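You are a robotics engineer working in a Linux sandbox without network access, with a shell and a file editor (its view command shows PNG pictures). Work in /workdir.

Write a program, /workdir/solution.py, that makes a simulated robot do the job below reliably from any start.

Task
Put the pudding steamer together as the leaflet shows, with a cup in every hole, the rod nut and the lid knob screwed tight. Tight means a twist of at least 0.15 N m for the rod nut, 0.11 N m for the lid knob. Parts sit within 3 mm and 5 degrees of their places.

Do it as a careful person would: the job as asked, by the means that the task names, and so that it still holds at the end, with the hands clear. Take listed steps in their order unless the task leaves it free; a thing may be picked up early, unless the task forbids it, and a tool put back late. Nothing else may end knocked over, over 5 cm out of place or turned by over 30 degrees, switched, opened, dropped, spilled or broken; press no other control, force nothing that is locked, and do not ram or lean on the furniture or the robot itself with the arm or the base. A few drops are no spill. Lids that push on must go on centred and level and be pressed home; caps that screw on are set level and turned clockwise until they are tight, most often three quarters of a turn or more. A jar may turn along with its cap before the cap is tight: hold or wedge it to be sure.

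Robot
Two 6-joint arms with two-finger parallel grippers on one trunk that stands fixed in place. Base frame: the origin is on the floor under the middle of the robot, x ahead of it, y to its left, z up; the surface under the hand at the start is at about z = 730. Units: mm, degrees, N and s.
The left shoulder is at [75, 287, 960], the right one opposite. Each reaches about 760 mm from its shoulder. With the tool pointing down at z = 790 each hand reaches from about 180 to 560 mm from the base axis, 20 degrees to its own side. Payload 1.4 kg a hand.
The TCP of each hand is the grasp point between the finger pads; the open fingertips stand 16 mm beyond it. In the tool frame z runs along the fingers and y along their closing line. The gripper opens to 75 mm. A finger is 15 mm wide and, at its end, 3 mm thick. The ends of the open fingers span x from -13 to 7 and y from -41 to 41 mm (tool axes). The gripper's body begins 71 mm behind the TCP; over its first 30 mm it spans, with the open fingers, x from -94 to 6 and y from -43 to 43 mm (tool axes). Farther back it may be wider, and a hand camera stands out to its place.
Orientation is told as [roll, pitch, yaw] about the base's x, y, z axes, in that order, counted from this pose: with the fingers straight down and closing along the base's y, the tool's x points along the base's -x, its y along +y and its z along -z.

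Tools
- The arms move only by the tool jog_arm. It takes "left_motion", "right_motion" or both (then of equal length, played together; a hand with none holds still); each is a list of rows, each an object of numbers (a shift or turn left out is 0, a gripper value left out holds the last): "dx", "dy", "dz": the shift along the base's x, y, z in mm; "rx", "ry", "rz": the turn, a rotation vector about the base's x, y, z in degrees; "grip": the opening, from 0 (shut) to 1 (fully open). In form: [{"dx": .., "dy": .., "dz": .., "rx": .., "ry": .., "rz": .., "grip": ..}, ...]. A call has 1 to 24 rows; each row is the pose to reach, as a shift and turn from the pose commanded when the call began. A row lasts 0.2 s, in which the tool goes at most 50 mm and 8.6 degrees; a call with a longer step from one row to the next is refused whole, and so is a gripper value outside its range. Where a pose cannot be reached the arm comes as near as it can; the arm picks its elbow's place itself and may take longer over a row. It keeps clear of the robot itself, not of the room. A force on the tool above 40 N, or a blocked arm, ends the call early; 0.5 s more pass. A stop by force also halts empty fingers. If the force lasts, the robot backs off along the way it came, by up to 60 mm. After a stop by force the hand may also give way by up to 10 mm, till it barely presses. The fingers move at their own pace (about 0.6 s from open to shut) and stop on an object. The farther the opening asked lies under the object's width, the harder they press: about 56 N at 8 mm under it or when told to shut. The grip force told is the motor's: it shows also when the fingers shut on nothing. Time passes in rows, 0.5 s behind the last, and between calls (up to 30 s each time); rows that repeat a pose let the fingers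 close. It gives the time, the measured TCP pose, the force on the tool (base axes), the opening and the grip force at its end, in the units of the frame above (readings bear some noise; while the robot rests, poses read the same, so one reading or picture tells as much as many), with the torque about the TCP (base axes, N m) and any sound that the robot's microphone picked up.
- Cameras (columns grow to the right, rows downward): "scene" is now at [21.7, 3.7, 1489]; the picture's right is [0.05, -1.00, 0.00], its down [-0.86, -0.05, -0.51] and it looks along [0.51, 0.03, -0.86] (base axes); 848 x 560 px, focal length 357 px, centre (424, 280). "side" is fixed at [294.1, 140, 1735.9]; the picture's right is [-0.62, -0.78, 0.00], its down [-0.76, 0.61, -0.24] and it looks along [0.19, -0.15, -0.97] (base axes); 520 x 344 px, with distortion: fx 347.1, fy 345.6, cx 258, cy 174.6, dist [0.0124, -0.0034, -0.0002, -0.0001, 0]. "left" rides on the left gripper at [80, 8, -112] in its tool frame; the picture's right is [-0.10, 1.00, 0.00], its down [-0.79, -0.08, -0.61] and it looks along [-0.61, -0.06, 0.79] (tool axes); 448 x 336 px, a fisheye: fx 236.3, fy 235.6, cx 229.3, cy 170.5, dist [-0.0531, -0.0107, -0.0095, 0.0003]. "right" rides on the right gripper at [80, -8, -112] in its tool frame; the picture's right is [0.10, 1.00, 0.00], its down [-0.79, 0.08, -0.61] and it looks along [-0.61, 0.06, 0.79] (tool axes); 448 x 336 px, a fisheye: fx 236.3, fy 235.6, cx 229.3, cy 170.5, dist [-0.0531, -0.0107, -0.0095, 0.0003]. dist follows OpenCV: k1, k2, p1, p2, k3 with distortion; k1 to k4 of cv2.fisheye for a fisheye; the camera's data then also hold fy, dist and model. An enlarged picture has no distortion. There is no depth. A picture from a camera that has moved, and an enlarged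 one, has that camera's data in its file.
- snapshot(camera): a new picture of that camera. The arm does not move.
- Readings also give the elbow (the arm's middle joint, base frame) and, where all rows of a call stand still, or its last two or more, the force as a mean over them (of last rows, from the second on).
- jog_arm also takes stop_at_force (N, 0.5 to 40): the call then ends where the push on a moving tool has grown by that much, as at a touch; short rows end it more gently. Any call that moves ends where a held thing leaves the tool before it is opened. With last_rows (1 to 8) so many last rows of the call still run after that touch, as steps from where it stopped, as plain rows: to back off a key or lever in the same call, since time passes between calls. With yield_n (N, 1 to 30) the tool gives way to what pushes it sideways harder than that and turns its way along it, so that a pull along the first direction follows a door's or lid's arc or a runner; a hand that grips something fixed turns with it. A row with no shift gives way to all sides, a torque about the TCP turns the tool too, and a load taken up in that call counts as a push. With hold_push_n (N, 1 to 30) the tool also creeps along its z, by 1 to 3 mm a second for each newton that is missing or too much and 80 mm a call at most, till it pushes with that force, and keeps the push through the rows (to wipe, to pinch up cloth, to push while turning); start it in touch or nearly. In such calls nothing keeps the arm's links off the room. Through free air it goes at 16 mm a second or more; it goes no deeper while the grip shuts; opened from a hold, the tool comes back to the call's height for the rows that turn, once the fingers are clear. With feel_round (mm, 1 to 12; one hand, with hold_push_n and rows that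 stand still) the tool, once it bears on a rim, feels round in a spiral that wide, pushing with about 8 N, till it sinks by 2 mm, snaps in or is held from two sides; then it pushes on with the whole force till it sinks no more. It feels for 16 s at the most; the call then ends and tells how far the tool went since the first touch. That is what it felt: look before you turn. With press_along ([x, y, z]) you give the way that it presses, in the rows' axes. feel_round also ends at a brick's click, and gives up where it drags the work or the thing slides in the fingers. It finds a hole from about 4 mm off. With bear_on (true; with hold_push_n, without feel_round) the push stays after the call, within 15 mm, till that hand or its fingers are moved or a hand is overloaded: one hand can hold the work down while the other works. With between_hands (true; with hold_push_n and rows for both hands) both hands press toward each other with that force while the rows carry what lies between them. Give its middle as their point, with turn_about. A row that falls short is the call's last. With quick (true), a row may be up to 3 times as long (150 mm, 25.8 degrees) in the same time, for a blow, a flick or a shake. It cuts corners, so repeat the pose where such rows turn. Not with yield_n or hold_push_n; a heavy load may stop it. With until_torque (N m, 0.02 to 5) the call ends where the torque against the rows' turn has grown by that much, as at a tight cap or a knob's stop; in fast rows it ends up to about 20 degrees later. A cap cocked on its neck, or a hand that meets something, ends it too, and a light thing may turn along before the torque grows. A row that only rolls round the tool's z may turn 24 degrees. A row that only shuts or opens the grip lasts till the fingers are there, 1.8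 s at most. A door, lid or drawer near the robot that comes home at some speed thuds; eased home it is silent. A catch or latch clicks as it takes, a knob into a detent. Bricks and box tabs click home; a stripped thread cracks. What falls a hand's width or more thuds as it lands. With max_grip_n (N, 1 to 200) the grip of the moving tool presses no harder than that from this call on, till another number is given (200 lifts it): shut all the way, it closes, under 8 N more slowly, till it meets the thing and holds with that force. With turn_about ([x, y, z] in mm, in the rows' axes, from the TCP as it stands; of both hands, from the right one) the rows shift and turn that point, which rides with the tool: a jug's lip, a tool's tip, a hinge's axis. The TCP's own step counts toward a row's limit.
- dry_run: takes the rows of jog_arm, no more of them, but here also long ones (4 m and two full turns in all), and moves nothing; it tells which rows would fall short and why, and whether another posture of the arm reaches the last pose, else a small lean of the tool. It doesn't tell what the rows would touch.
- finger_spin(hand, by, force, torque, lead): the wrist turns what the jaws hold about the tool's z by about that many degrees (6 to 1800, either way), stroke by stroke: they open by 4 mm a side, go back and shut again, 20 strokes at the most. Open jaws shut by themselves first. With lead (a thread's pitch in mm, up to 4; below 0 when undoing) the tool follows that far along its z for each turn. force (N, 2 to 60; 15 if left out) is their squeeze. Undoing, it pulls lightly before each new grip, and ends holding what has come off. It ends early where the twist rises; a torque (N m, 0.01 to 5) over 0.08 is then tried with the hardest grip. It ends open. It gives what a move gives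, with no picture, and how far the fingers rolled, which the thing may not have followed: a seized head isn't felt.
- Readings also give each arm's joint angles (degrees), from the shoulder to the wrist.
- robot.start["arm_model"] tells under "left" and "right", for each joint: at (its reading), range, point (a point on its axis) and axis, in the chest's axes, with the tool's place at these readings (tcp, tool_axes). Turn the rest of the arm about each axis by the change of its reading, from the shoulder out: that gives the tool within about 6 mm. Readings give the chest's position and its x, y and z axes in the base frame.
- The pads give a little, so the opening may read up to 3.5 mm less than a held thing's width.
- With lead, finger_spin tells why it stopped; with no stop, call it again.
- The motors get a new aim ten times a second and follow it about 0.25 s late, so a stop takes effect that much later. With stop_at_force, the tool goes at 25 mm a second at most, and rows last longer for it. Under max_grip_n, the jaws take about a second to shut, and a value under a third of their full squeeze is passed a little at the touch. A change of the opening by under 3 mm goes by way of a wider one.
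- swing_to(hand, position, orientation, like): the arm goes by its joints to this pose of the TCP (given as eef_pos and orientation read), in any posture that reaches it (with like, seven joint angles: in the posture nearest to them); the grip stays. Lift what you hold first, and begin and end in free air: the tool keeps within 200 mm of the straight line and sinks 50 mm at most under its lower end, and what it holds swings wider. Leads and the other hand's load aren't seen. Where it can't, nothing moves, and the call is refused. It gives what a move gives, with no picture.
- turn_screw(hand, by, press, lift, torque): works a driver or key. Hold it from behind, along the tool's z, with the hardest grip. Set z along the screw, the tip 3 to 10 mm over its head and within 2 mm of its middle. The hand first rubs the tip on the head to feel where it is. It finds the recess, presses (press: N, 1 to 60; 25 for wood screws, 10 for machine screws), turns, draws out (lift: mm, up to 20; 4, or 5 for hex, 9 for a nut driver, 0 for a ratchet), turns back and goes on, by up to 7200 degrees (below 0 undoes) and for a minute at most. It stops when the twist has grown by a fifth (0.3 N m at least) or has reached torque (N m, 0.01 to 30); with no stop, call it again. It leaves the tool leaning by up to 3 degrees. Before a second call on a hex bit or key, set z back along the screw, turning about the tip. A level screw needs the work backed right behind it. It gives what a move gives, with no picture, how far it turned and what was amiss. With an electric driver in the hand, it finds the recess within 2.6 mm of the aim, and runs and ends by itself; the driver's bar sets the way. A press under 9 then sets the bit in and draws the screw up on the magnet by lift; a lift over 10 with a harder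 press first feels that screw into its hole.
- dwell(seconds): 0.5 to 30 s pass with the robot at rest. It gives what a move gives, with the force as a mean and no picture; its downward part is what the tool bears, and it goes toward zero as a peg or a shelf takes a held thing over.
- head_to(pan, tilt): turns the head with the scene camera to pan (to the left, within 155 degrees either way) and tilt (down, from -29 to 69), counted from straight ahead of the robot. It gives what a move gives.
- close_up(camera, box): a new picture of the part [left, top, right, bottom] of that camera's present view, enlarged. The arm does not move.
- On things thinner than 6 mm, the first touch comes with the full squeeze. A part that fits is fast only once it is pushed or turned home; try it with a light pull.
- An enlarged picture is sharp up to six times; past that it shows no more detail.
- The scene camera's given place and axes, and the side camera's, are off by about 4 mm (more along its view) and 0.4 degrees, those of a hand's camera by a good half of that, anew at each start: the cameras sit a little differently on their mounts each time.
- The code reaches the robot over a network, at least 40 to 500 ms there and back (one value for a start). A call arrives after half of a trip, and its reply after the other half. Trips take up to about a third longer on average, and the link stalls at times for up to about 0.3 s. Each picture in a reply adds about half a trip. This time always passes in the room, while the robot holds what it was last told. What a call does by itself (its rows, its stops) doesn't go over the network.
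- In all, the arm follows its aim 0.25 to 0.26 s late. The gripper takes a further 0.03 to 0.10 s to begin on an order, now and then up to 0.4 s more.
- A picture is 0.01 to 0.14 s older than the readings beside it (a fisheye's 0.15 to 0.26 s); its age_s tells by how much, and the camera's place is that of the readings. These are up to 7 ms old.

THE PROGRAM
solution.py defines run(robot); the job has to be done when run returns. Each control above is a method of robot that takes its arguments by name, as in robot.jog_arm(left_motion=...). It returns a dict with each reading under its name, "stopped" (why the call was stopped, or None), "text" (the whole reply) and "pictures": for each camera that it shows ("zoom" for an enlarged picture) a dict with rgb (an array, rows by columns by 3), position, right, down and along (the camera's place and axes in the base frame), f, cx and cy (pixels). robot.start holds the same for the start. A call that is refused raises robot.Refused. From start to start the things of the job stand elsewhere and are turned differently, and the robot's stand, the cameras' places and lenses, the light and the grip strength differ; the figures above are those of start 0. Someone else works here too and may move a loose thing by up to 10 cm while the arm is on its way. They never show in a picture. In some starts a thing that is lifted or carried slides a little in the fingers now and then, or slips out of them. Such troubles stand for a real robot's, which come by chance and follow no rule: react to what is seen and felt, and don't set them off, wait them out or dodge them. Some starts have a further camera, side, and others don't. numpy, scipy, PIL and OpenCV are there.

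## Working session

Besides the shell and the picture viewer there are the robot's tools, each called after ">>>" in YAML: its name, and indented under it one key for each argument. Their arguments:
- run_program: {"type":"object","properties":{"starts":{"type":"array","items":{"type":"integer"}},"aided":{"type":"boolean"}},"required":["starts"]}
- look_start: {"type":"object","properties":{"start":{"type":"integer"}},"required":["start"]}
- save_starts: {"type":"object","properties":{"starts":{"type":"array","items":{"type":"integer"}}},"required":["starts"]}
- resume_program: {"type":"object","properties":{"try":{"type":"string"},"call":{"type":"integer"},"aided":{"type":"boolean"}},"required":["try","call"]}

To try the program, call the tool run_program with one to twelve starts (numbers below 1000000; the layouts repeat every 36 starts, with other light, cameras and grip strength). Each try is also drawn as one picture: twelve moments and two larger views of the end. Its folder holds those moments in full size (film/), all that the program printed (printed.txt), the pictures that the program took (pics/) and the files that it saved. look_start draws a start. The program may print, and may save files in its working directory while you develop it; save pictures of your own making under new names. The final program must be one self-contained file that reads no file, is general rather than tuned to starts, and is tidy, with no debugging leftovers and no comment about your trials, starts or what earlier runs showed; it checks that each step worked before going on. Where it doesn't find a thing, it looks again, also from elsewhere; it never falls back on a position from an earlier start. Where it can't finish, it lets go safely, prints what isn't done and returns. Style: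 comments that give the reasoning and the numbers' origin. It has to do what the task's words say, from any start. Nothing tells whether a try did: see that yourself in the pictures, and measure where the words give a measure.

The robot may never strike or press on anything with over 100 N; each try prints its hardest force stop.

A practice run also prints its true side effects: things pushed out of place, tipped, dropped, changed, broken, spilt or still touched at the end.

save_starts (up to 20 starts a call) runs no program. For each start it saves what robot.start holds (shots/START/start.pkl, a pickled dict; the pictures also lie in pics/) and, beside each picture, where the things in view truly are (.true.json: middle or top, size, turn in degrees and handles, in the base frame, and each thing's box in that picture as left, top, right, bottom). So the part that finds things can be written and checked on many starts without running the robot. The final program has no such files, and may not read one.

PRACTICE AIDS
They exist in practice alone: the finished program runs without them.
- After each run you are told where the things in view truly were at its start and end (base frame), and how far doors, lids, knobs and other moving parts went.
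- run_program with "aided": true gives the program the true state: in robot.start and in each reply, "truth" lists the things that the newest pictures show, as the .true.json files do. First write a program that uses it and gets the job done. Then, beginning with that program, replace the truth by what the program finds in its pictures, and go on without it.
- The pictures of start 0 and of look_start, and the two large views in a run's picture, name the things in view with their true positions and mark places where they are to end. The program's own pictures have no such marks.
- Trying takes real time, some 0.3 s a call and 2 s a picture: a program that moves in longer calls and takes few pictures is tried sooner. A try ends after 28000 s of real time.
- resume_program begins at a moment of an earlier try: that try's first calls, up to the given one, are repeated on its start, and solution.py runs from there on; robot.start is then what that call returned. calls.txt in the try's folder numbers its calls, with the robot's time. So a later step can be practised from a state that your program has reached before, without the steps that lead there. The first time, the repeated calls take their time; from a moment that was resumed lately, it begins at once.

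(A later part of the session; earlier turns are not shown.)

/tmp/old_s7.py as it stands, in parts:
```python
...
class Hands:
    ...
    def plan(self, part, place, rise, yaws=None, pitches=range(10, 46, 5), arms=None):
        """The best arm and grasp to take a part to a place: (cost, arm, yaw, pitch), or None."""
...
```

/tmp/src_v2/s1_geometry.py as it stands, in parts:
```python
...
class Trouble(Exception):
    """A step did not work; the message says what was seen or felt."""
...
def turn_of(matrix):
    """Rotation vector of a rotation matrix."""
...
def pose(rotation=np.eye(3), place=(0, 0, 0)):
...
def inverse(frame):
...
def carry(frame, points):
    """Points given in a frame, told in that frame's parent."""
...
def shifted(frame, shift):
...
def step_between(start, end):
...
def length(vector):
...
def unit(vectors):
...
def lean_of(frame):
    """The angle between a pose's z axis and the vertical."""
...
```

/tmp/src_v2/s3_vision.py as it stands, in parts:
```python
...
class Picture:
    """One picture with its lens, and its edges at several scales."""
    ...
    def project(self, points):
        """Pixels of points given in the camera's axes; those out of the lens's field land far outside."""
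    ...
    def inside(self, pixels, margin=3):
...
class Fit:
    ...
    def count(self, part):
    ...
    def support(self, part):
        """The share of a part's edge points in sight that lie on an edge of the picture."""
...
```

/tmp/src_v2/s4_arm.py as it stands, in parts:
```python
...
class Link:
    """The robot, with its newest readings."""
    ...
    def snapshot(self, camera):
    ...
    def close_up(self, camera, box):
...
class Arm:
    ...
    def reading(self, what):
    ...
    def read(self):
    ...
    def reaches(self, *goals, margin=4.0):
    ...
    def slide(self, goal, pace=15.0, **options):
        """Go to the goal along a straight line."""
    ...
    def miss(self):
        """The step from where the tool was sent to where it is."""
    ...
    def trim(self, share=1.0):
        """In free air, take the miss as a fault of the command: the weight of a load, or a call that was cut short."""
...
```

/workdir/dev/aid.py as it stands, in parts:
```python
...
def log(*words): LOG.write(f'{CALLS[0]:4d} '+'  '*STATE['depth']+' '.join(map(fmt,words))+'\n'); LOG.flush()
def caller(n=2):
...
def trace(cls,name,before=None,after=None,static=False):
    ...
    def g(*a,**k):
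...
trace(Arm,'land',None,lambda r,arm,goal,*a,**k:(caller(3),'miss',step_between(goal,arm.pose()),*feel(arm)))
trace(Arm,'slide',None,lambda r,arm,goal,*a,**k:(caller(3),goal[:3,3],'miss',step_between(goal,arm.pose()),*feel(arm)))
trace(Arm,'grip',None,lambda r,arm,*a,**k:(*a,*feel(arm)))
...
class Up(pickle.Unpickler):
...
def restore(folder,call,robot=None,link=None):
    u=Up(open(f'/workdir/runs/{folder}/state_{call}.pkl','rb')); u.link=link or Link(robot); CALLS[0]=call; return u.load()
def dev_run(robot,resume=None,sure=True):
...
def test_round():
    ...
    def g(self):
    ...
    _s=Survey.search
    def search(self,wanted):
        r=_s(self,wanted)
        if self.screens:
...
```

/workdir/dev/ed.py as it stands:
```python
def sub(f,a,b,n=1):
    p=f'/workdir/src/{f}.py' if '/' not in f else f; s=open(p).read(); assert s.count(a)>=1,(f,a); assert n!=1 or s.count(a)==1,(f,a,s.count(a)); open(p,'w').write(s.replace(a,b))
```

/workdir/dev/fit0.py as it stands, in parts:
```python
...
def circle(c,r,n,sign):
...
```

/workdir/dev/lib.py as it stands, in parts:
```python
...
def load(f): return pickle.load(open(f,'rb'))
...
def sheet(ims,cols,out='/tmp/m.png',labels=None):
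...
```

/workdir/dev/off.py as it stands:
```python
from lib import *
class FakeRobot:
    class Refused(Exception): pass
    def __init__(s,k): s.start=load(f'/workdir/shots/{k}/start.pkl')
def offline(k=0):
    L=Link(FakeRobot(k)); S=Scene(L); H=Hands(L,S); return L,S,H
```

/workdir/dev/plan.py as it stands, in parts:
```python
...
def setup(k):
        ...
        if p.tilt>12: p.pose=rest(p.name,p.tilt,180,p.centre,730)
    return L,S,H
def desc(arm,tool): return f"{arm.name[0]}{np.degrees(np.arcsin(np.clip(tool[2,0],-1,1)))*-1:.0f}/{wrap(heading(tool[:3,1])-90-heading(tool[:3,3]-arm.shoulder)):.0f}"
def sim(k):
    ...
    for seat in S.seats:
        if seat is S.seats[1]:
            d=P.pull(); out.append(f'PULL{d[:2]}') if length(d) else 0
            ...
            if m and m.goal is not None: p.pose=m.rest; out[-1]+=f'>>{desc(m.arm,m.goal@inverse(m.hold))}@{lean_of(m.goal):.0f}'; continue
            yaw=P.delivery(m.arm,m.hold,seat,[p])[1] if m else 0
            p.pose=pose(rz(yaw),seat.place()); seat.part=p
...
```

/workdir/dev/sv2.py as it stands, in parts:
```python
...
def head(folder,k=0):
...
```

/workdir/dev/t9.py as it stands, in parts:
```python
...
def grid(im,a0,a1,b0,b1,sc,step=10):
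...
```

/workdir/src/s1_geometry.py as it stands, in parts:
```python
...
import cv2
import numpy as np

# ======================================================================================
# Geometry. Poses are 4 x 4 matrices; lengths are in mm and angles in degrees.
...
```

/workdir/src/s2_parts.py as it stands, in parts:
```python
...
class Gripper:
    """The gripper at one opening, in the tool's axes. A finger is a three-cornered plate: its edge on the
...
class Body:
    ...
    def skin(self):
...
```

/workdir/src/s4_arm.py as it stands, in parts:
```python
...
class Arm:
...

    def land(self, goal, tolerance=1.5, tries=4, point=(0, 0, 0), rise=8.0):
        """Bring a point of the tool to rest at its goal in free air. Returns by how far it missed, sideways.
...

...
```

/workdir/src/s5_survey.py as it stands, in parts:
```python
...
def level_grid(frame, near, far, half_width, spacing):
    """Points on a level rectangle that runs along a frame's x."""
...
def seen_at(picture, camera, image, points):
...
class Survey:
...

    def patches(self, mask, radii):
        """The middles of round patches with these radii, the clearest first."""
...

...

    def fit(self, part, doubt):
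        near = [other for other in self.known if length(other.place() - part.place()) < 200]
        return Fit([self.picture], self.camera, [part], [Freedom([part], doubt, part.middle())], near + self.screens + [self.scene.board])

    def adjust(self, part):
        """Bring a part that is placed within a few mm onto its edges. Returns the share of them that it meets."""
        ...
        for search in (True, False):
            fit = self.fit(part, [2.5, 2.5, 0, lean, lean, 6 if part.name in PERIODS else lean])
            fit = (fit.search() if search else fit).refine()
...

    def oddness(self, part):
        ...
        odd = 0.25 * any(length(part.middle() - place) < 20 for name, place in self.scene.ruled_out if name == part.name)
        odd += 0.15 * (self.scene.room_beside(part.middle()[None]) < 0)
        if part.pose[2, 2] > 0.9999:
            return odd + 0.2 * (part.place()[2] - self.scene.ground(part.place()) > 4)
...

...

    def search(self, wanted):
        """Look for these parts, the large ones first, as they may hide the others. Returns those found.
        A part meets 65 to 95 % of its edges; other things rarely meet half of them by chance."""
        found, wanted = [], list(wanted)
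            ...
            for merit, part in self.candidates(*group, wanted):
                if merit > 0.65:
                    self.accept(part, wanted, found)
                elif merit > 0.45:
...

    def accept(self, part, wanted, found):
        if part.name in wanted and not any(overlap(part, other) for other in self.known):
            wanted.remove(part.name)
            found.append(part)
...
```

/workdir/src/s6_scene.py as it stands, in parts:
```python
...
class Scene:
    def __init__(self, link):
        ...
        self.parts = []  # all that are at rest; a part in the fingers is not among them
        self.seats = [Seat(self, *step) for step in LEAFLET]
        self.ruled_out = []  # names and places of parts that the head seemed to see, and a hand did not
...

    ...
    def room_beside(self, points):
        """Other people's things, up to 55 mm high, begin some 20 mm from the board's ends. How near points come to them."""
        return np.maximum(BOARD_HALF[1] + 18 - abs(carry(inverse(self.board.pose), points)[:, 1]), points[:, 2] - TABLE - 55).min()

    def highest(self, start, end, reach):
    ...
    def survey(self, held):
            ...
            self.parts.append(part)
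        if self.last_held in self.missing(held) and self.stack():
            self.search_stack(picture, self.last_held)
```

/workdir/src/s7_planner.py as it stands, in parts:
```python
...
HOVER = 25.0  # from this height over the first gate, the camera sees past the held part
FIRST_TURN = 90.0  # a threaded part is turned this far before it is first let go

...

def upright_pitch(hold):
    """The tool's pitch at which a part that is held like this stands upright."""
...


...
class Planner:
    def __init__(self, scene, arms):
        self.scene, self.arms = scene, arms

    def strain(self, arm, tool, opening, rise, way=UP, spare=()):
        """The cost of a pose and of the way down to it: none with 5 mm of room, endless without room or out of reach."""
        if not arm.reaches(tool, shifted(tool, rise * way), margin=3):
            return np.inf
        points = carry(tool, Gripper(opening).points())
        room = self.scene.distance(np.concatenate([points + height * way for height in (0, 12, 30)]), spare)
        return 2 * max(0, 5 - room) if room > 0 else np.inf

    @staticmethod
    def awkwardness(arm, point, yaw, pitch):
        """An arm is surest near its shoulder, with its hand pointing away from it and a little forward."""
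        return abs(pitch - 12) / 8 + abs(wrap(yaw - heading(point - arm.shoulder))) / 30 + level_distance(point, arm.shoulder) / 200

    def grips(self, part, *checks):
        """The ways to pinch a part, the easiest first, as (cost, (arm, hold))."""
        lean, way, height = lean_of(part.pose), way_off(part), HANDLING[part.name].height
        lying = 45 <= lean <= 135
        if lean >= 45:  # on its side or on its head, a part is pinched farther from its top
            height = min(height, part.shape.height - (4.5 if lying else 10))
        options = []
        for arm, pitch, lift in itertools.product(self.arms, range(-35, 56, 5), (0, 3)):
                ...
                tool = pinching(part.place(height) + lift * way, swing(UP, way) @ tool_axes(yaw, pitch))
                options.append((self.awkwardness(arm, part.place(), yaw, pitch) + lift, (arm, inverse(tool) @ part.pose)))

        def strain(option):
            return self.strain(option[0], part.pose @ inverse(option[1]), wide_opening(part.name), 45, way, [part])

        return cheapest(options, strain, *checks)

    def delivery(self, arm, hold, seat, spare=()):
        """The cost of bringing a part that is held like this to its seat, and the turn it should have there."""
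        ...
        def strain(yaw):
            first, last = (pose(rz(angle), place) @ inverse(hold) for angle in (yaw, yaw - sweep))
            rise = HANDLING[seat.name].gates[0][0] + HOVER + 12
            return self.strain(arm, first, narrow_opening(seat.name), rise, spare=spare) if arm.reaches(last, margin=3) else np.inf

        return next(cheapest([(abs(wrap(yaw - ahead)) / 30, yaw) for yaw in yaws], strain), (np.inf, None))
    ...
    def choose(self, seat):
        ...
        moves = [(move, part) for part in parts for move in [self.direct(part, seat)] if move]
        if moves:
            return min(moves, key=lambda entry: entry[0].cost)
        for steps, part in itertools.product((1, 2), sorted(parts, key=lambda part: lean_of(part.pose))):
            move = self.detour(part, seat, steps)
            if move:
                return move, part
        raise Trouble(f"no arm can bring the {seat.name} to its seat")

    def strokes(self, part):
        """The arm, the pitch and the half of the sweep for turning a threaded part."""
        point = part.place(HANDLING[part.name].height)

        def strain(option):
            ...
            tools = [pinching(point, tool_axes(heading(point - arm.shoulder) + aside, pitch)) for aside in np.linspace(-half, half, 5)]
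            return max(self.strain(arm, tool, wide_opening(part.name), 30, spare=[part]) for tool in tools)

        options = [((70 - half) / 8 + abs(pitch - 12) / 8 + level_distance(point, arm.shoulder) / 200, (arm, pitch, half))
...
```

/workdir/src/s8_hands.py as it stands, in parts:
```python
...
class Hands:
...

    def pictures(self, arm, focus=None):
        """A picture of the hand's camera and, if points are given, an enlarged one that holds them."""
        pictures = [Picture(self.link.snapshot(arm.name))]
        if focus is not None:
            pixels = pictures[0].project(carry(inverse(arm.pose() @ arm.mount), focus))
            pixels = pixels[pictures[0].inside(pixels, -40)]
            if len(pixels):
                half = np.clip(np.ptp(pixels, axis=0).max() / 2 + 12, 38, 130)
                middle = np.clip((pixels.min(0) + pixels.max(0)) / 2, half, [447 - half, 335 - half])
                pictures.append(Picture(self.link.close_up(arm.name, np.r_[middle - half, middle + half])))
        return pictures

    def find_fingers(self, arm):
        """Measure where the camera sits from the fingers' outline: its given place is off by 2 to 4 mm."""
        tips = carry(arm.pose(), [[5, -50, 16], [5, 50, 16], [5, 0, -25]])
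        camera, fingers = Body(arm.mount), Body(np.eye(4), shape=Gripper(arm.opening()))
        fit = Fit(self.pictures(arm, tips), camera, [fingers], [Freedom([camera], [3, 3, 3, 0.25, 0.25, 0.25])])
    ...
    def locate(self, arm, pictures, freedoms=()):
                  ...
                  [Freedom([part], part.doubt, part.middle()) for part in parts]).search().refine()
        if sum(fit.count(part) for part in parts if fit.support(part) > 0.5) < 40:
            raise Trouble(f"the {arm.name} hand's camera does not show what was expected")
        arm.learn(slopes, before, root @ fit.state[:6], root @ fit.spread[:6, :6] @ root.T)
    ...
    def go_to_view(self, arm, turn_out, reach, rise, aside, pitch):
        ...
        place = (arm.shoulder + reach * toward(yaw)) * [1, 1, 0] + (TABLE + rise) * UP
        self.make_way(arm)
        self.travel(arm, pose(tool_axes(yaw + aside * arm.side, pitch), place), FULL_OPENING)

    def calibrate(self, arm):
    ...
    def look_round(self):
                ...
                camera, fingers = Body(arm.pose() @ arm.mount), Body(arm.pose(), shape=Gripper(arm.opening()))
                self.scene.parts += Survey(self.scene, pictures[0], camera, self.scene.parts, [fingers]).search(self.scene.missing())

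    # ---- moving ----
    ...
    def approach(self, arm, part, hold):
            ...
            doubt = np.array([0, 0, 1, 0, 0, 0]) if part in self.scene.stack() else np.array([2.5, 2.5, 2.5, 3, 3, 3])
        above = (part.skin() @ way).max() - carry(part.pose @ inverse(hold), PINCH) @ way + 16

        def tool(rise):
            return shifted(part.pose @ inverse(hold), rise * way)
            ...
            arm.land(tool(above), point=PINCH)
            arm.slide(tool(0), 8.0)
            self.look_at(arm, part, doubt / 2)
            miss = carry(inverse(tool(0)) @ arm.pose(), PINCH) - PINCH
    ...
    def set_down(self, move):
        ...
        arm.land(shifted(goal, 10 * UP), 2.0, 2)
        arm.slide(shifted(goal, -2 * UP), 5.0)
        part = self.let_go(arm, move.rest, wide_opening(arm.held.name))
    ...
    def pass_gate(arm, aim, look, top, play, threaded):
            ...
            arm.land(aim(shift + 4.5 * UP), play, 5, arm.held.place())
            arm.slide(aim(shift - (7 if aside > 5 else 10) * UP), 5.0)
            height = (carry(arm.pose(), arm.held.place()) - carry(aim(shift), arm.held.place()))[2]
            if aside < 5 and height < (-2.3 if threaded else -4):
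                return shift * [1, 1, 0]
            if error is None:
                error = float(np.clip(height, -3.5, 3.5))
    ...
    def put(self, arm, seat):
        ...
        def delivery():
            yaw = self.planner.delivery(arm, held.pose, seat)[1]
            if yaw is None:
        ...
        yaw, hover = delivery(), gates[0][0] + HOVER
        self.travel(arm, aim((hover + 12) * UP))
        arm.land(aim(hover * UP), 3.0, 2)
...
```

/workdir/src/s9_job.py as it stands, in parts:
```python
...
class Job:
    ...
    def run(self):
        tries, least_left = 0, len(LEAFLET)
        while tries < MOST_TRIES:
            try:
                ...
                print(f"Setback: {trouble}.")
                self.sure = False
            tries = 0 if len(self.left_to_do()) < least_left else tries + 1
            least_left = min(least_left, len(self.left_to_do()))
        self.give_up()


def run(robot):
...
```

```bash
cd /workdir/dev; python - <<'EOF'
from ed import sub
# ---- survey: second look
sub('s5_survey','''    def fit(self, part, doubt):
        near = [other for other in self.known if length(other.place() - part.place()) < 200]
        return Fit([self.picture], self.camera,''','''    def fit(self, part, doubt, picture=None):
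        near = [other for other in self.known if length(other.place() - part.place()) < 200]
        return Fit([picture or self.picture], self.camera,''')
sub('s5_survey','def adjust(self, part):','def adjust(self, part, picture=None):')
sub('s5_survey','6 if part.name in PERIODS else lean])','6 if part.name in PERIODS else lean], picture)')
sub('s5_survey','''    def search(self, wanted):
        """Look for these parts, the large ones first, as they may hide the others. Returns those found.
        A part meets 65 to 95 % of its edges; other things rarely meet half of them by chance."""''','''    def search(self, wanted, enlarge=None):
        """Look for these parts, the large ones first, as they may hide the others. Returns those found.
        In an enlarged picture a part meets 60 to 95 % of its edges, and other things rarely half of them.
        A plain picture cannot tell them apart, so enlarge then has to give an enlarged one of each candidate."""''')
sub('s5_survey','''                if merit > 0.65:
''','''                if enlarge and merit > 0.45:
                    merit = self.adjust(part, enlarge(part)) - self.oddness(part) - 0.1 if self.fits_in(part, wanted) else 0
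                if merit > 0.65:
''')
sub('s5_survey','''    def accept(self, part, wanted, found):
        if part.name in wanted and not any(overlap(part, other) for other in self.known):
''','''    def fits_in(self, part, wanted):
        return part.name in wanted and not any(overlap(part, other) for other in self.known)

    def accept(self, part, wanted, found):
        if self.fits_in(part, wanted):
''')
sub('s8_hands','''                self.scene.parts += Survey(self.scene, pictures[0], camera, self.scene.parts, [fingers]).search(self.scene.missing())
''','''                survey = Survey(self.scene, pictures[0], camera, self.scene.parts, [fingers])
                self.scene.parts += survey.search(self.scene.missing(), lambda part: self.pictures(arm, part.skin())[-1])
''')
# ---- steady pictures
sub('s8_hands','''        """A picture of the hand's camera and, if points are given, an enlarged one that holds them."""
        pictures = [Picture(self.link.snapshot(arm.name))]
        if focus is not None:
            pixels = pictures[0].project(carry(inverse(arm.pose() @ arm.mount), focus))
            pixels = pixels[pictures[0].inside(pixels, -40)]
            if len(pixels):
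                half = np.clip(np.ptp(pixels, axis=0).max() / 2 + 12, 38, 130)
                middle = np.clip((pixels.min(0) + pixels.max(0)) / 2, half, [447 - half, 335 - half])
                pictures.append(Picture(self.link.close_up(arm.name, np.r_[middle - half, middle + half])))
        return pictures
''','''        """A picture of the hand's camera and, if points are given, an enlarged one that holds them.
        The joints sometimes creep on for a second after a move, and the pictures are then taken again."""
        for _ in range(5):
            before = arm.read()
            pictures = [Picture(self.link.snapshot(arm.name))]
            pixels = pictures[0].project(carry(inverse(arm.pose() @ arm.mount), np.reshape(focus, (-1, 3))))
            pixels = pixels[pictures[0].inside(pixels, -40)]
            if len(pixels):
                half = np.clip(np.ptp(pixels, axis=0).max() / 2 + 12, 38, 130)
                middle = np.clip((pixels.min(0) + pixels.max(0)) / 2, half, [447 - half, 335 - half])
                pictures.append(Picture(self.link.close_up(arm.name, np.r_[middle - half, middle + half])))
            if length(step_between(before, arm.read())) < 0.3:
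                break
        return pictures
''')
sub('s8_hands','def pictures(self, arm, focus=None):','def pictures(self, arm, focus=()):')
sub('s8_hands','''        if sum(fit.count(part) for part in parts if fit.support(part) > 0.5) < 40:
''','''        if sum(fit.count(part) for part in parts if fit.support(part) > 0.5) < min(40, sum(map(fit.count, parts)) / 2 - 5):
''')
# ---- arm: sink
sub('s4_arm','''    def land(self, goal,''','''    def sink(self, goal, pace):
        """Go down to the goal. Friction leaves the hand up to 8 mm short in some postures; a touch would show as a force."""
        self.slide(goal, pace)
        if self.miss()[2] > 2.5 and self.reading("force")[2] < 4:
            self.trim(0.9)
            self.slide(goal, pace)

    def land(self, goal,''')
sub('s8_hands','''            arm.slide(tool(0), 8.0)
''','''            arm.sink(tool(0), 8.0)
''')
sub('s8_hands','arm.slide(shifted(goal, -2 * UP), 5.0)','arm.sink(shifted(goal, -2 * UP), 5.0)')
sub('s8_hands','''            arm.slide(aim(shift - (7 if aside > 5 else 10) * UP), 5.0)
            height = (carry(arm.pose(), arm.held.place()) - carry(aim(shift), arm.held.place()))[2]
            if aside < 5 and height < (-2.3 if threaded else -4):
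                return shift * [1, 1, 0]
''','''            for depth in (8,) if aside > 5 else (10, 14):
                arm.slide(aim(shift - depth * UP), 5.0)
                height = (carry(arm.pose(), arm.held.place()) - carry(aim(shift), arm.held.place()))[2]
                if aside < 5 and height < (-2.6 if threaded else -4):
                    return shift * [1, 1, 0]
                if height > -1:  # any lower, it may be only the joints' friction that holds it up
                    break
''')
# ---- approach
sub('s8_hands','''        above = (part.skin() @ way).max() - carry(part.pose @ inverse(hold), PINCH) @ way + 16

''','''        above = headroom(part, part.pose @ inverse(hold))

''')
sub('s8_hands','''        self.make_way(arm)
        self.travel(arm, tool(above + 12), wide_opening(part.name))
''','''        self.planner.attempt = (arm, part.name, tool(0)[:3, :3])
        self.make_way(arm)
        self.travel(arm, tool(above + RUN_UP), wide_opening(part.name))
''')
sub('s8_hands','aim((hover + 12) * UP)','aim((hover + RUN_UP) * UP)')
sub('s8_hands','yaw = self.planner.delivery(arm, held.pose, seat)[1]','yaw = self.planner.delivery(arm, held.pose, seat, reserve=False)[1]')
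# ---- planner
sub('s7_planner','''FIRST_TURN = 90.0''','''RUN_UP = 12.0  # a travel ends this far above the place where the hand is to land
FIRST_TURN = 90.0''')
sub('s7_planner','''def upright_pitch(hold):''','''def headroom(part, tool):
    """How far the fingers must be drawn back from this pose to clear the part's top by 8 mm."""
    return (part.skin() @ way_off(part)).max() - carry(tool, PINCH) @ way_off(part) + 16


def upright_pitch(hold):''')
sub('s7_planner','''        self.scene, self.arms = scene, arms

    def strain(self, arm, tool, opening, rise, way=UP, spare=()):
        """The cost of a pose and of the way down to it: none with 5 mm of room, endless without room or out of reach."""
        if not arm.reaches(tool, shifted(tool, rise * way), margin=3):
            return np.inf
        points = carry(tool, Gripper(opening).points())
        room = self.scene.distance(np.concatenate([points + height * way for height in (0, 12, 30)]), spare)
        return 2 * max(0, 5 - room) if room > 0 else np.inf
''','''        self.scene, self.arms = scene, arms
        self.attempt, self.failures = None, []  # the last grip as (arm, part's name, tool's axes), and those that ended in trouble

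    def strain(self, arm, tool, opening, rise, way=UP, spare=(), reserve=True):
        """The cost of a pose and of the way down to it: none with 5 mm of room, endless without room or out of reach.
        A plan keeps some of both in reserve, as the part will sit a little differently in the fingers."""
        top = shifted(tool, rise * way)
        if not arm.reaches(tool, top, margin=3 if reserve else 0.5):
            return np.inf
        points = carry(tool, Gripper(opening).points())
        points = np.concatenate([points + height * way for height in (0, 12, 30)])
        room = self.scene.distance(points, spare)
        if room <= (0 if reserve else -3):
            return np.inf
        stretched = not arm.reaches(shifted(top, 10 * unit(top[:3, 3] - arm.shoulder)), margin=5)
        return 2 * max(0, 5 - room) + 2 * max(0, 3 - self.scene.room_beside(points)) + 4 * stretched

    def distrust(self, arm, name, axes):
        """The cost of a grip's being like those that ended in trouble, so that the next try goes another way."""
        return sum(1 + 3 * np.exp(-(length(turn_of(axes @ failed.T)) / 25) ** 2)
                   for *which, failed in self.failures if which == [arm, name])
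''')
sub('s7_planner','''                options.append((self.awkwardness(arm, part.place(), yaw, pitch) + lift, (arm, inverse(tool) @ part.pose)))

        def strain(option):
            return self.strain(option[0], part.pose @ inverse(option[1]), wide_opening(part.name), 45, way, [part])
''','''                cost = self.awkwardness(arm, part.place(), yaw, pitch) + lift + self.distrust(arm, part.name, tool[:3, :3])
                options.append((cost, (arm, inverse(tool) @ part.pose)))

        def strain(option):
            tool = part.pose @ inverse(option[1])
            return self.strain(option[0], tool, wide_opening(part.name), max(35, headroom(part, tool) + RUN_UP), way, [part])
''')
sub('s7_planner','def delivery(self, arm, hold, seat, spare=()):','def delivery(self, arm, hold, seat, spare=(), reserve=True):')
sub('s7_planner','''            rise = HANDLING[seat.name].gates[0][0] + HOVER + 12
            return self.strain(arm, first, narrow_opening(seat.name), rise, spare=spare) if arm.reaches(last, margin=3) else np.inf
''','''            if not arm.reaches(last, margin=3 if reserve else 0.5):
                return np.inf
            return self.strain(arm, first, narrow_opening(seat.name), HANDLING[seat.name].gates[0][0] + HOVER + RUN_UP, UP, spare, reserve)
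''')
sub('s7_planner','''        if moves:
            return min(moves, key=lambda entry: entry[0].cost)
        for steps, part in itertools.product((1, 2), sorted(parts, key=lambda part: lean_of(part.pose))):
            move = self.detour(part, seat, steps)
            if move:
                return move, part
        raise Trouble(f"no arm can bring the {seat.name} to its seat")
''','''        for steps, part in itertools.product((1, 2), sorted(parts, key=lambda part: lean_of(part.pose))):
            if any(move.cost < 20 * steps for move, _ in moves):  # each set-down on a detour adds about this much
                break
            moves += [(move, part) for move in [self.detour(part, seat, steps)] if move]
        if not moves:
            self.scene.ruled_out += [(part.name, part.middle()) for part in parts]  # perhaps it is a mirage
            raise Trouble(f"no arm can bring the {seat.name} to its seat")
        return min(moves, key=lambda entry: entry[0].cost)
''')
sub('s7_planner','''            return max(self.strain(arm, tool, wide_opening(part.name), 30, spare=[part]) for tool in tools)
''','''            return self.distrust(arm, part.name, tools[-1][:3, :3]) + max(
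                self.strain(arm, tool, wide_opening(part.name), 42, spare=[part]) for tool in tools)
''')
sub('s9_job','''                self.sure = False
            tries = 0 if len(self.left_to_do()) < least_left else tries + 1
            least_left = min(least_left, len(self.left_to_do()))
''','''                self.sure = False
                planner.failures += [planner.attempt] if planner.attempt else []
            tries, planner.attempt = tries + 1, None
            if len(self.left_to_do()) < least_left:
                tries, least_left, planner.failures = 0, len(self.left_to_do()), []
''')
sub('s9_job','''        tries, least_left = 0, len(LEAFLET)
''','''        planner, tries, least_left = self.hands.planner, 0, len(LEAFLET)
''')
sub('/workdir/dev/aid.py',"trace(Arm,'slide',None,lambda r,arm,goal,*a,**k:(caller(3),","trace(Arm,'slide',None,lambda r,arm,goal,*a,**k:(caller(3),")
sub('/workdir/dev/aid.py',"    def search(self,wanted):\n        r=_s(self,wanted)","    def search(self,wanted,*a):\n        r=_s(self,wanted,*a)")
sub('/workdir/dev/aid.py',"u.link=link or Link(robot); CALLS[0]=call; return u.load()","u.link=link or Link(robot); CALLS[0]=call; job=u.load()\n    job.hands.planner.__dict__.setdefault('failures',[]); job.hands.planner.__dict__.setdefault('attempt',None); return job")
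EOF
sed -i 's/yaw=P.delivery(m.arm,m.hold,seat,\[p\])\[1\]/yaw=P.delivery(m.arm,m.hold,seat,[p],False)[1]/; s/if seat is S.seats\[1\]:/if seat.base=="footed tier" and seat.name!="nut":/' plan.py
(timeout 570 python plan.py 0 1 2 3 4 5 6 7 8 > /tmp/p1.txt 2>&1 &) ; timeout 570 python plan.py 9 10 11 14 15 16 17 18 19 2>&1 | cut -c1-330; sleep 10; cut -c1-330 /tmp/p1.txt
```

```text
9 pan [546.  38.] missing [] 20s foo7:l30/0 PULL[-50.   0.] cup9:l20/0 cup7:l5/0 cup10:l20/0 tub6:l20/0 fla8:r30/0 cup9:l25/0 cup6:l10/0 cup9:l20/-0 nut5:l20/0 Sl30±70 lid7:l30/0 kno9:r35/0 Sl30±60
10 pan [ 490. -120.] missing [] 30s foo4:r10/0 cup8:r15/0 cup9:r5/0 cup7:r5/-0 tub4:r10/0 fla6:r10/0 cup8:r15/0 cup9:r15/-15 cup9:r20/-0 nut28:r-10/9>>r-10/0@90 nut19:r55/0>>r-14/0@21 nut5:r10/0 Sr10±70 lid8:r35/0 kno12:r15/45 Sr20±70
11 pan [680. -17.] missing [] 21s foo15:r55/0 PULL[-110.  -20.] cup12:l45/0 cup10:l30/0 cup11:r30/0 tub8:r35/0 PULL[-60.   0.] fla10:r35/0 cup12:l40/0 cup9:l20/0 cup12:l30/0 nut8:r35/15 Sr30±60 lid10:l45/0 kno7:r25/0 Sr35±60
14 pan [590.  30.] missing [] 21s foo9:l40/0 PULL[-100.  -60.] cup10:r34/-3 cup8:l15/0 cup11:r35/0 tub5:r20/0 fla7:r20/0 cup10:l30/0 cup8:l15/0 cup11:l30/46 nut5:r20/0 Sr30±70 lid8:l35/0 kno6:r25/-15 Sr30±60
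15 pan [577. -65.] missing [] 25s foo7:r30/-0 PULL[-70.  10.] cup9:r20/0 cup9:l20/0 cup9:r15/-15 tub6:r20/0 fla7:r20/0 cup10:r25/0 cup9:l25/0 cup11:r30/0 nut5:r20/0 Sr30±70 lid9:l40/0 kno20:r25/-19>>r-26/30@18 kno6:r25/0 Sr30±60
16 pan [659. -45.] missing [] 19s foo10:r50/0 PULL[-180.  -70.] cup9:r31/-4 cup9:l25/0 cup10:r30/0 tub4:r10/0 fla8:r30/0 cup12:r40/0 cup10:l25/0 cup24:l40/40>>l-8/0@22 cup11:r35/0 nut8:r35/-30 Sr10±70 lid10:l45/0 kno5:r10/0 Sr15±70
17 pan [ 641. -126.] missing [] 44s foo9:r40/0 PULL[-160.   60.] cup9:r15/0 cup9:l20/0 cup9:r10/-45 tub70:r15/-60 fla7:r15/0 cup10:r25/0 cup9:l20/-30 cup21:r15/-11>>r-33/-60@22 cup6:r10/0 nut5:r10/0 Sr10±70 lid9:l40/0 kno5:r15/0 Sr25±70
18 pan [540.  30.] missing [] 19s foo7:l30/0 PULL[-50.   0.] cup9:l20/0 cup7:l5/0 cup10:l20/0 tub6:l20/0 fla7:r25/0 cup9:l25/0 cup9:l11/-90 cup25:r5/114>>r53/0@22 cup9:r20/0 nut8:r30/0 Sl30±70 lid7:l30/0 kno10:l40/-15 Sl30±60
19 pan [590. -70.] missing [] 28s foo8:r35/0 PULL[-100.  -20.] cup9:r15/0 cup9:r20/0 cup11:r20/0 tub4:r15/0 fla7:r15/-15 cup11:r30/0 cup10:l30/0 cup27:l15/22>>l-33/-90@22 cup12:l40/0 nut28:r-0/105>>r-0/0@0 nut5:r10/0 Sr10±70 lid9:l40/0 kno6:r15/-30 Sr25±70
0 pan [621. -61.] missing [] 23s foo9:r40/0 PULL[-130.   10.] cup10:r20/0 cup9:l20/0 cup10:r25/0 tub5:r15/0 fla7:r15/-30 cup10:l35/0 cup9:l20/0 cup11:l30/0 nut10:r45/-76 Sr20±70 lid8:l35/0 kno9:r40/0 Sr25±60
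1 pan [590. -70.] missing [] 43s foo8:r35/0 PULL[-140.  -30.] cup7:r5/0 cup9:r17/-4 cup10:r20/0 tub4:r10/0 fla7:r20/0 cup9:l25/0 cup11:r30/0 cup10:l25/0 nut62:r-0/105 Sr10±70 lid9:l40/0 kno5:r10/0 Sr10±70
2 pan [540. -70.] missing [] 26s foo6:r25/0 PULL[-40.  20.] cup9:r20/0 cup8:l20/0 cup8:r10/0 tub6:r20/45 fla8:r20/0 cup10:r25/0 cup9:l20/0 cup12:r40/0 nut5:r20/0 Sr25±70 lid9:l40/0 kno8:r25/-76 Sr30±60
3 pan [490. -70.] missing [] 26s foo4:r15/0 cup9:l20/0 cup7:r5/0 cup9:r15/0 tub5:r15/15 fla6:r15/0 cup9:r20/0 cup9:r15/0 cup41:l-5/26>>l-6/0@69 cup18:l35/0>>l-12/0@22 cup6:r10/0 nut11:l40/-60 Sr15±70 lid9:l40/0 kno5:r20/0 Sr20±60
4 pan [540. -20.] missing [] 24s foo7:r30/0 PULL[-50. -10.] cup10:r20/0 cup8:l15/0 cup9:r20/0 tub5:r20/-0 fla7:r20/0 cup11:l35/0 cup8:l20/0 cup11:r30/13 nut6:r20/0 Sr30±70 lid8:l35/0 kno6:r25/0 Sr30±60
5 pan [640.  30.] missing [] 27s foo10:l50/0 PULL[-80. -10.] cup11:l35/0 cup9:l20/0 cup11:r30/0 tub9:r40/0 fla9:r35/0 cup10:l25/0 cup12:l35/0 cup12:l40/0 nut10:r45/15 Sl45±50 lid9:l40/0 kno10:r50/-15 Sl40±40
6 pan [590. -20.] missing [] 24s foo9:r40/0 PULL[-90. -20.] cup10:r25/-0 cup9:l20/0 cup10:r25/0 tub6:r20/0 fla7:r20/15 cup11:l35/0 cup9:l20/0 cup11:l30/0 nut8:r30/30 Sr30±70 lid8:l35/0 kno6:r25/0 Sr35±60
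7 pan [640.  30.] missing [] 21s foo10:l50/0 PULL[-150.  -60.] cup11:r30/-0 cup8:l15/0 cup12:l35/0 tub6:r20/0 fla8:r30/0 cup10:l30/0 cup8:l15/0 cup12:l30/45 nut6:r20/0 Sr30±70 lid9:l35/0 kno6:r25/0 Sr30±60
8 pan [693.  38.] missing [] 17s foo16:l55/0 PULL[-180.  -50.] cup12:r35/0 cup8:l15/0 cup13:l35/0 tub7:r25/0 fla10:r45/0 cup11:l35/0 cup9:l20/0 cup24:l45/9>>l-3/0@22 cup11:l30/0 nut7:r25/0 Sr35±60 lid10:l45/0 kno8:r35/0 Sr35±50
```

```bash
cd /workdir/dev; python - <<'EOF'
from plan import *
for k in range(20):
    try: L,S,H=setup(k)
    except Exception as e: continue
    print(k,[(p.name[:3],carry(inverse(S.board.pose),p.middle()).astype(int)[:2].tolist(),int(lean_of(p.pose))) for p in S.parts if abs(carry(inverse(S.board.pose),p.middle())[1])>290 or abs(carry(inverse(S.board.pose),p.middle())[0])>170])
EOF
```

```text
0 [('cup', [-143, 291], 0), ('nut', [-196, -320], 0)]
1 [('cup', [-190, 203], 22), ('nut', [-164, -353], 0)]
2 [('tub', [-203, -183], 0), ('cup', [-195, 218], 0), ('cup', [-58, 302], 0), ('kno', [-198, -284], 0)]
3 [('tub', [-186, 164], 0), ('cup', [-196, 298], 70), ('nut', [-193, -152], 0)]
4 [('cup', [-189, 293], 22)]
5 [('kno', [-187, -125], 0)]
6 [('cup', [-167, 295], 0)]
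7 [('cup', [-191, 298], 0)]
8 [('cup', [-200, 207], 70), ('kno', [-189, -153], 0)]
9 [('nut', [-205, -63], 0)]
10 [('nut', [-198, -206], 90), ('kno', [-190, -99], 0)]
11 []
13 [('nut', [-199, -113], 0)]
14 [('cup', [-167, 300], 0), ('cup', [-191, 133], 21), ('kno', [-181, -266], 0)]
15 [('kno', [-184, -142], 69)]
16 [('tub', [-195, -187], 0), ('cup', [-188, 274], 24), ('cup', [-197, 126], 70), ('nut', [-188, -42], 0)]
17 [('tub', [-142, -359], 0), ('cup', [-156, 300], 0), ('cup', [-192, -131], 70)]
18 [('cup', [-188, 290], 24), ('cup', [-195, 126], 70), ('kno', [-169, -316], 0)]
19 [('tub', [-178, -282], 0), ('cup', [-202, 275], 70), ('nut', [-186, -333], 0)]
```

```bash
cd /workdir/dev; python - <<'EOF'
from ed import sub
sub('s5_survey','''    def patches(self, mask, radii):''','''    def clutter(self):
        """Points of the table beside the board that other things stand on: all that has not the hue of the wood in front of it."""
        logs = np.log(seen_at(self.picture, self.camera, cv2.blur(np.float32(self.picture.rgb), (5, 5)), self.grid) + 3)
        hue = logs - logs.mean(2, keepdims=True)
        other = np.float32(np.linalg.norm(hue - np.median(hue[10:30], axis=(0, 1)), axis=2) > 0.15)
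        other *= abs(carry(inverse(self.scene.board.pose), self.grid)[..., 1]) > BOARD_HALF[1] + 12
        for part in self.known:
            other *= 1 - self.cover(part)
        return self.grid[::3, ::3][cv2.morphologyEx(other, cv2.MORPH_OPEN, np.ones((7, 7)))[::3, ::3] > 0]

    def patches(self, mask, radii):''')
sub('s5_survey','''        odd += 0.15 * (self.scene.room_beside(part.middle()[None]) < 0)
''','''        odd += 0.12 * (abs(carry(inverse(self.scene.board.pose), part.middle())[1]) > BOARD_HALF[1] + 45)  # among other things
''')
sub('s6_scene','''        """Other people's things, up to 55 mm high, begin some 20 mm from the board's ends. How near points come to them."""
        return np.maximum(BOARD_HALF[1] + 18 - abs(carry(inverse(self.board.pose), points)[:, 1]), points[:, 2] - TABLE - 55).min()
''','''        """How near points come to the things beside the board. Their height is not seen; a tray's or a pile of cloth's is taken."""
        return np.maximum(self.clutter.query(points[:, :2], distance_upper_bound=20)[0] - 3, points[:, 2] - TABLE - 52).min()
''')
sub('s6_scene','''        self.seats = [Seat''','''        self.clutter = None  # where other things stand beside the board
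        self.seats = [Seat''')
sub('s6_scene','''        if self.last_held in self.missing(held)''','''        self.clutter = KDTree(survey.clutter()[:, :2])
        if self.last_held in self.missing(held)''')
sub('s1_geometry','import numpy as np\n','import numpy as np\nfrom scipy.spatial import KDTree\n')
sub('s7_planner','2 * max(0, 3 - self.scene.room_beside(points))','3 * np.clip(5 - self.scene.room_beside(points), 0, 5)')
sub('/workdir/dev/plan.py',"    return L,S,H\n","""    g=level_grid(np.eye(4),-255,300,430,6.).reshape(-1,3); S.clutter=KDTree(carry(S.board.pose,g[((g[:,1]>345)&(g[:,0]>-175))|((g[:,1]<-340)&(abs(g[:,0]-20)<122))])[:,:2])
    return L,S,H
""")
sub('/workdir/dev/aid.py',"job.hands.planner.__dict__.setdefault('attempt',None);","job.hands.planner.__dict__.setdefault('attempt',None); job.scene.__dict__.setdefault('clutter',KDTree(np.zeros((0,2))));")
EOF
rm -f /tmp/m.png; python - <<'EOF'
from sv2 import *
print(KDTree(np.zeros((0,2))).query(np.zeros((2,2)),distance_upper_bound=20)[0])
ims=[]
for d in ['030_start3','030_start15','030_start16','030_start11','029_start1','029_start6','029_start8','029_start10']:
    S,pic,truth=head(d); sv=Survey(S,pic,S.camera,[]); c=sv.clutter(); im=np.uint8(np.clip(pic.rgb,0,255)); sc=.3
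    im=cv2.resize(im,None,fx=sc,fy=sc,interpolation=cv2.INTER_AREA)
    for u,v in pic.project(carry(inverse(S.camera.pose),c))*sc: cv2.circle(im,(int(u),int(v)),0,(255,0,255),-1)
    ims.append(im[:260])
sheet(ims,3)
EOF
```

```text
[inf inf]
```

View /tmp/m.png

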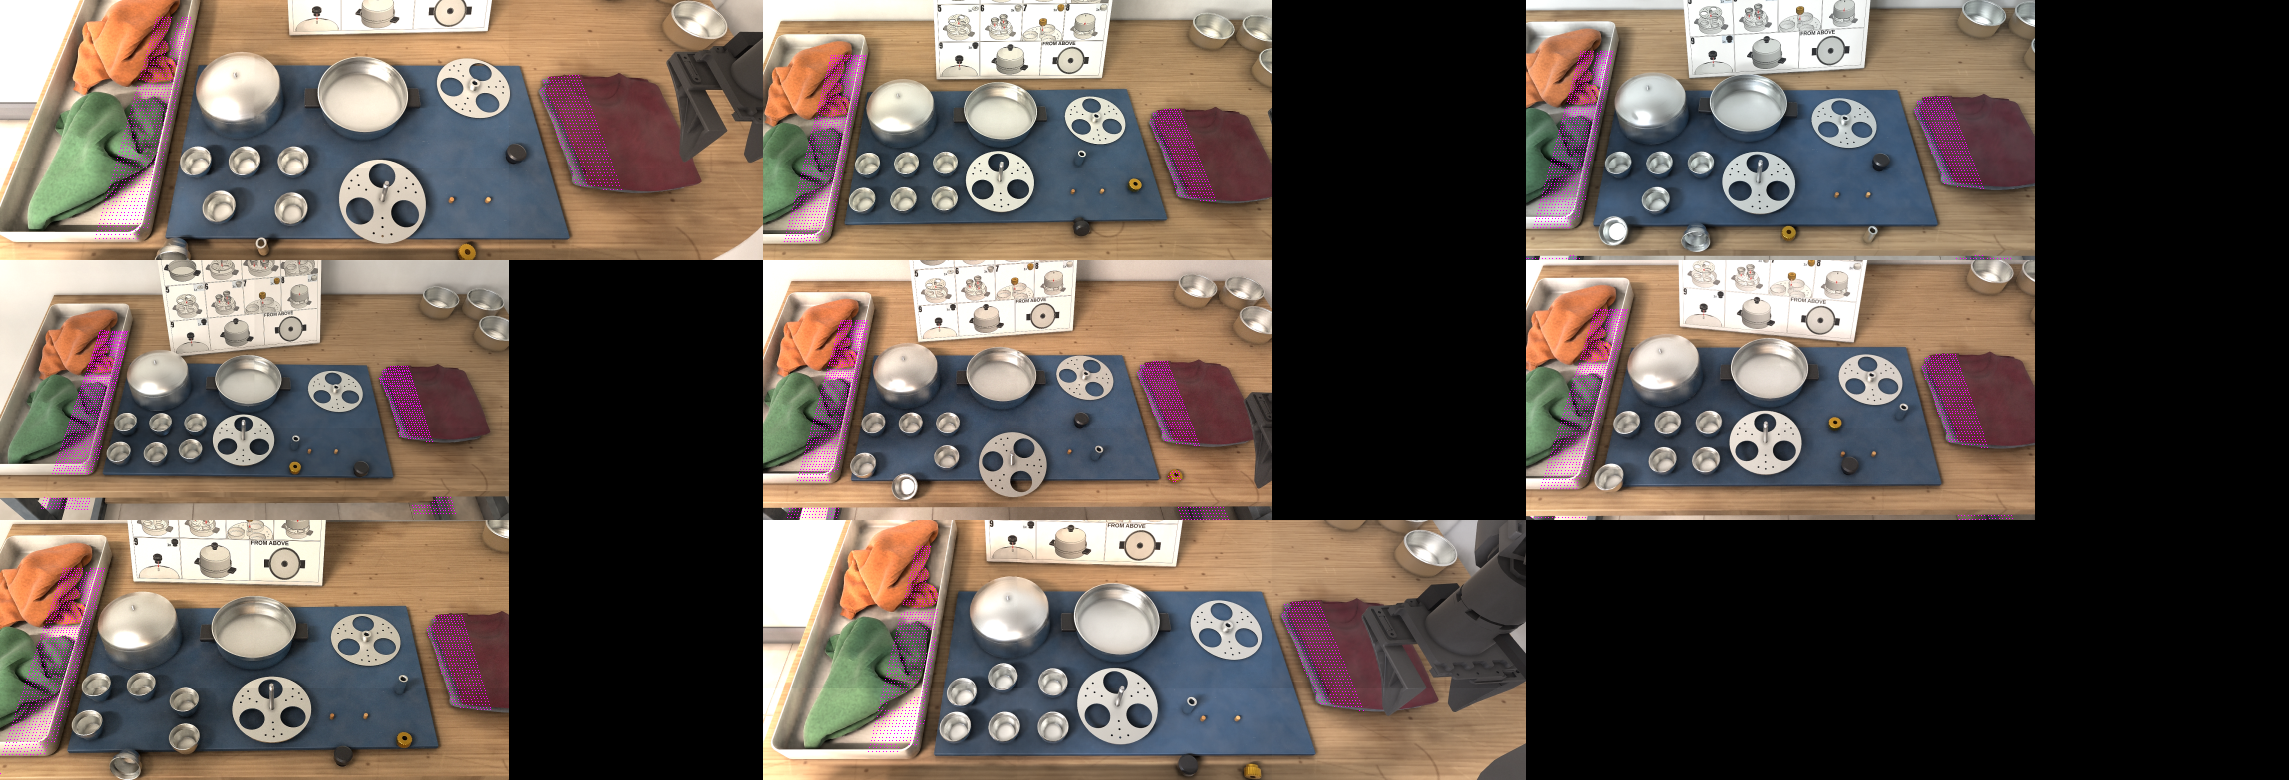

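```bash
cd /workdir/dev; (timeout 570 python plan.py 1 3 > /tmp/p1.txt 2>&1 &) ; timeout 570 python plan.py 17 19 2>&1 | cut -c1-330; sleep 8; cut -c1-330 /tmp/p1.txt; cd /workdir;  printf "import sys; sys.path.insert(0,'/workdir/dev')\nfrom aid import *\ndef run(robot): test_round(); dev_run(robot)\n" > solution.py
```

```text
17 pan [ 641. -126.] missing [] 21s foo9:r40/0 PULL[-160.   60.] cup9:r15/0 cup9:l20/0 cup9:r10/-45 tub5:r15/0 fla7:r15/0 cup10:r25/0 cup9:l20/0 cup21:r15/-11>>r-33/-60@22 cup6:r10/0 nut5:r10/0 Sr10±70 lid9:l40/0 kno5:r15/0 Sr25±70
19 pan [590. -70.] missing [] 23s foo8:r35/0 PULL[-100.  -20.] cup9:r15/0 cup9:r20/0 cup11:r20/0 tub4:r15/0 fla7:r15/-15 cup11:r30/0 cup10:l30/0 cup27:l15/22>>l-33/-90@22 cup12:l40/0 nut5:r10/15 Sr10±70 lid9:l40/0 kno6:r15/-30 Sr25±70
1 pan [590. -70.] missing [] 25s foo8:r35/0 PULL[-140.  -30.] cup7:r5/0 cup9:r17/-4 cup10:r20/0 tub4:r10/0 fla7:r20/0 cup9:l25/0 cup11:r30/0 cup10:l25/0 nut4:r10/0 Sr10±70 lid9:l40/0 kno5:r10/0 Sr10±70
```

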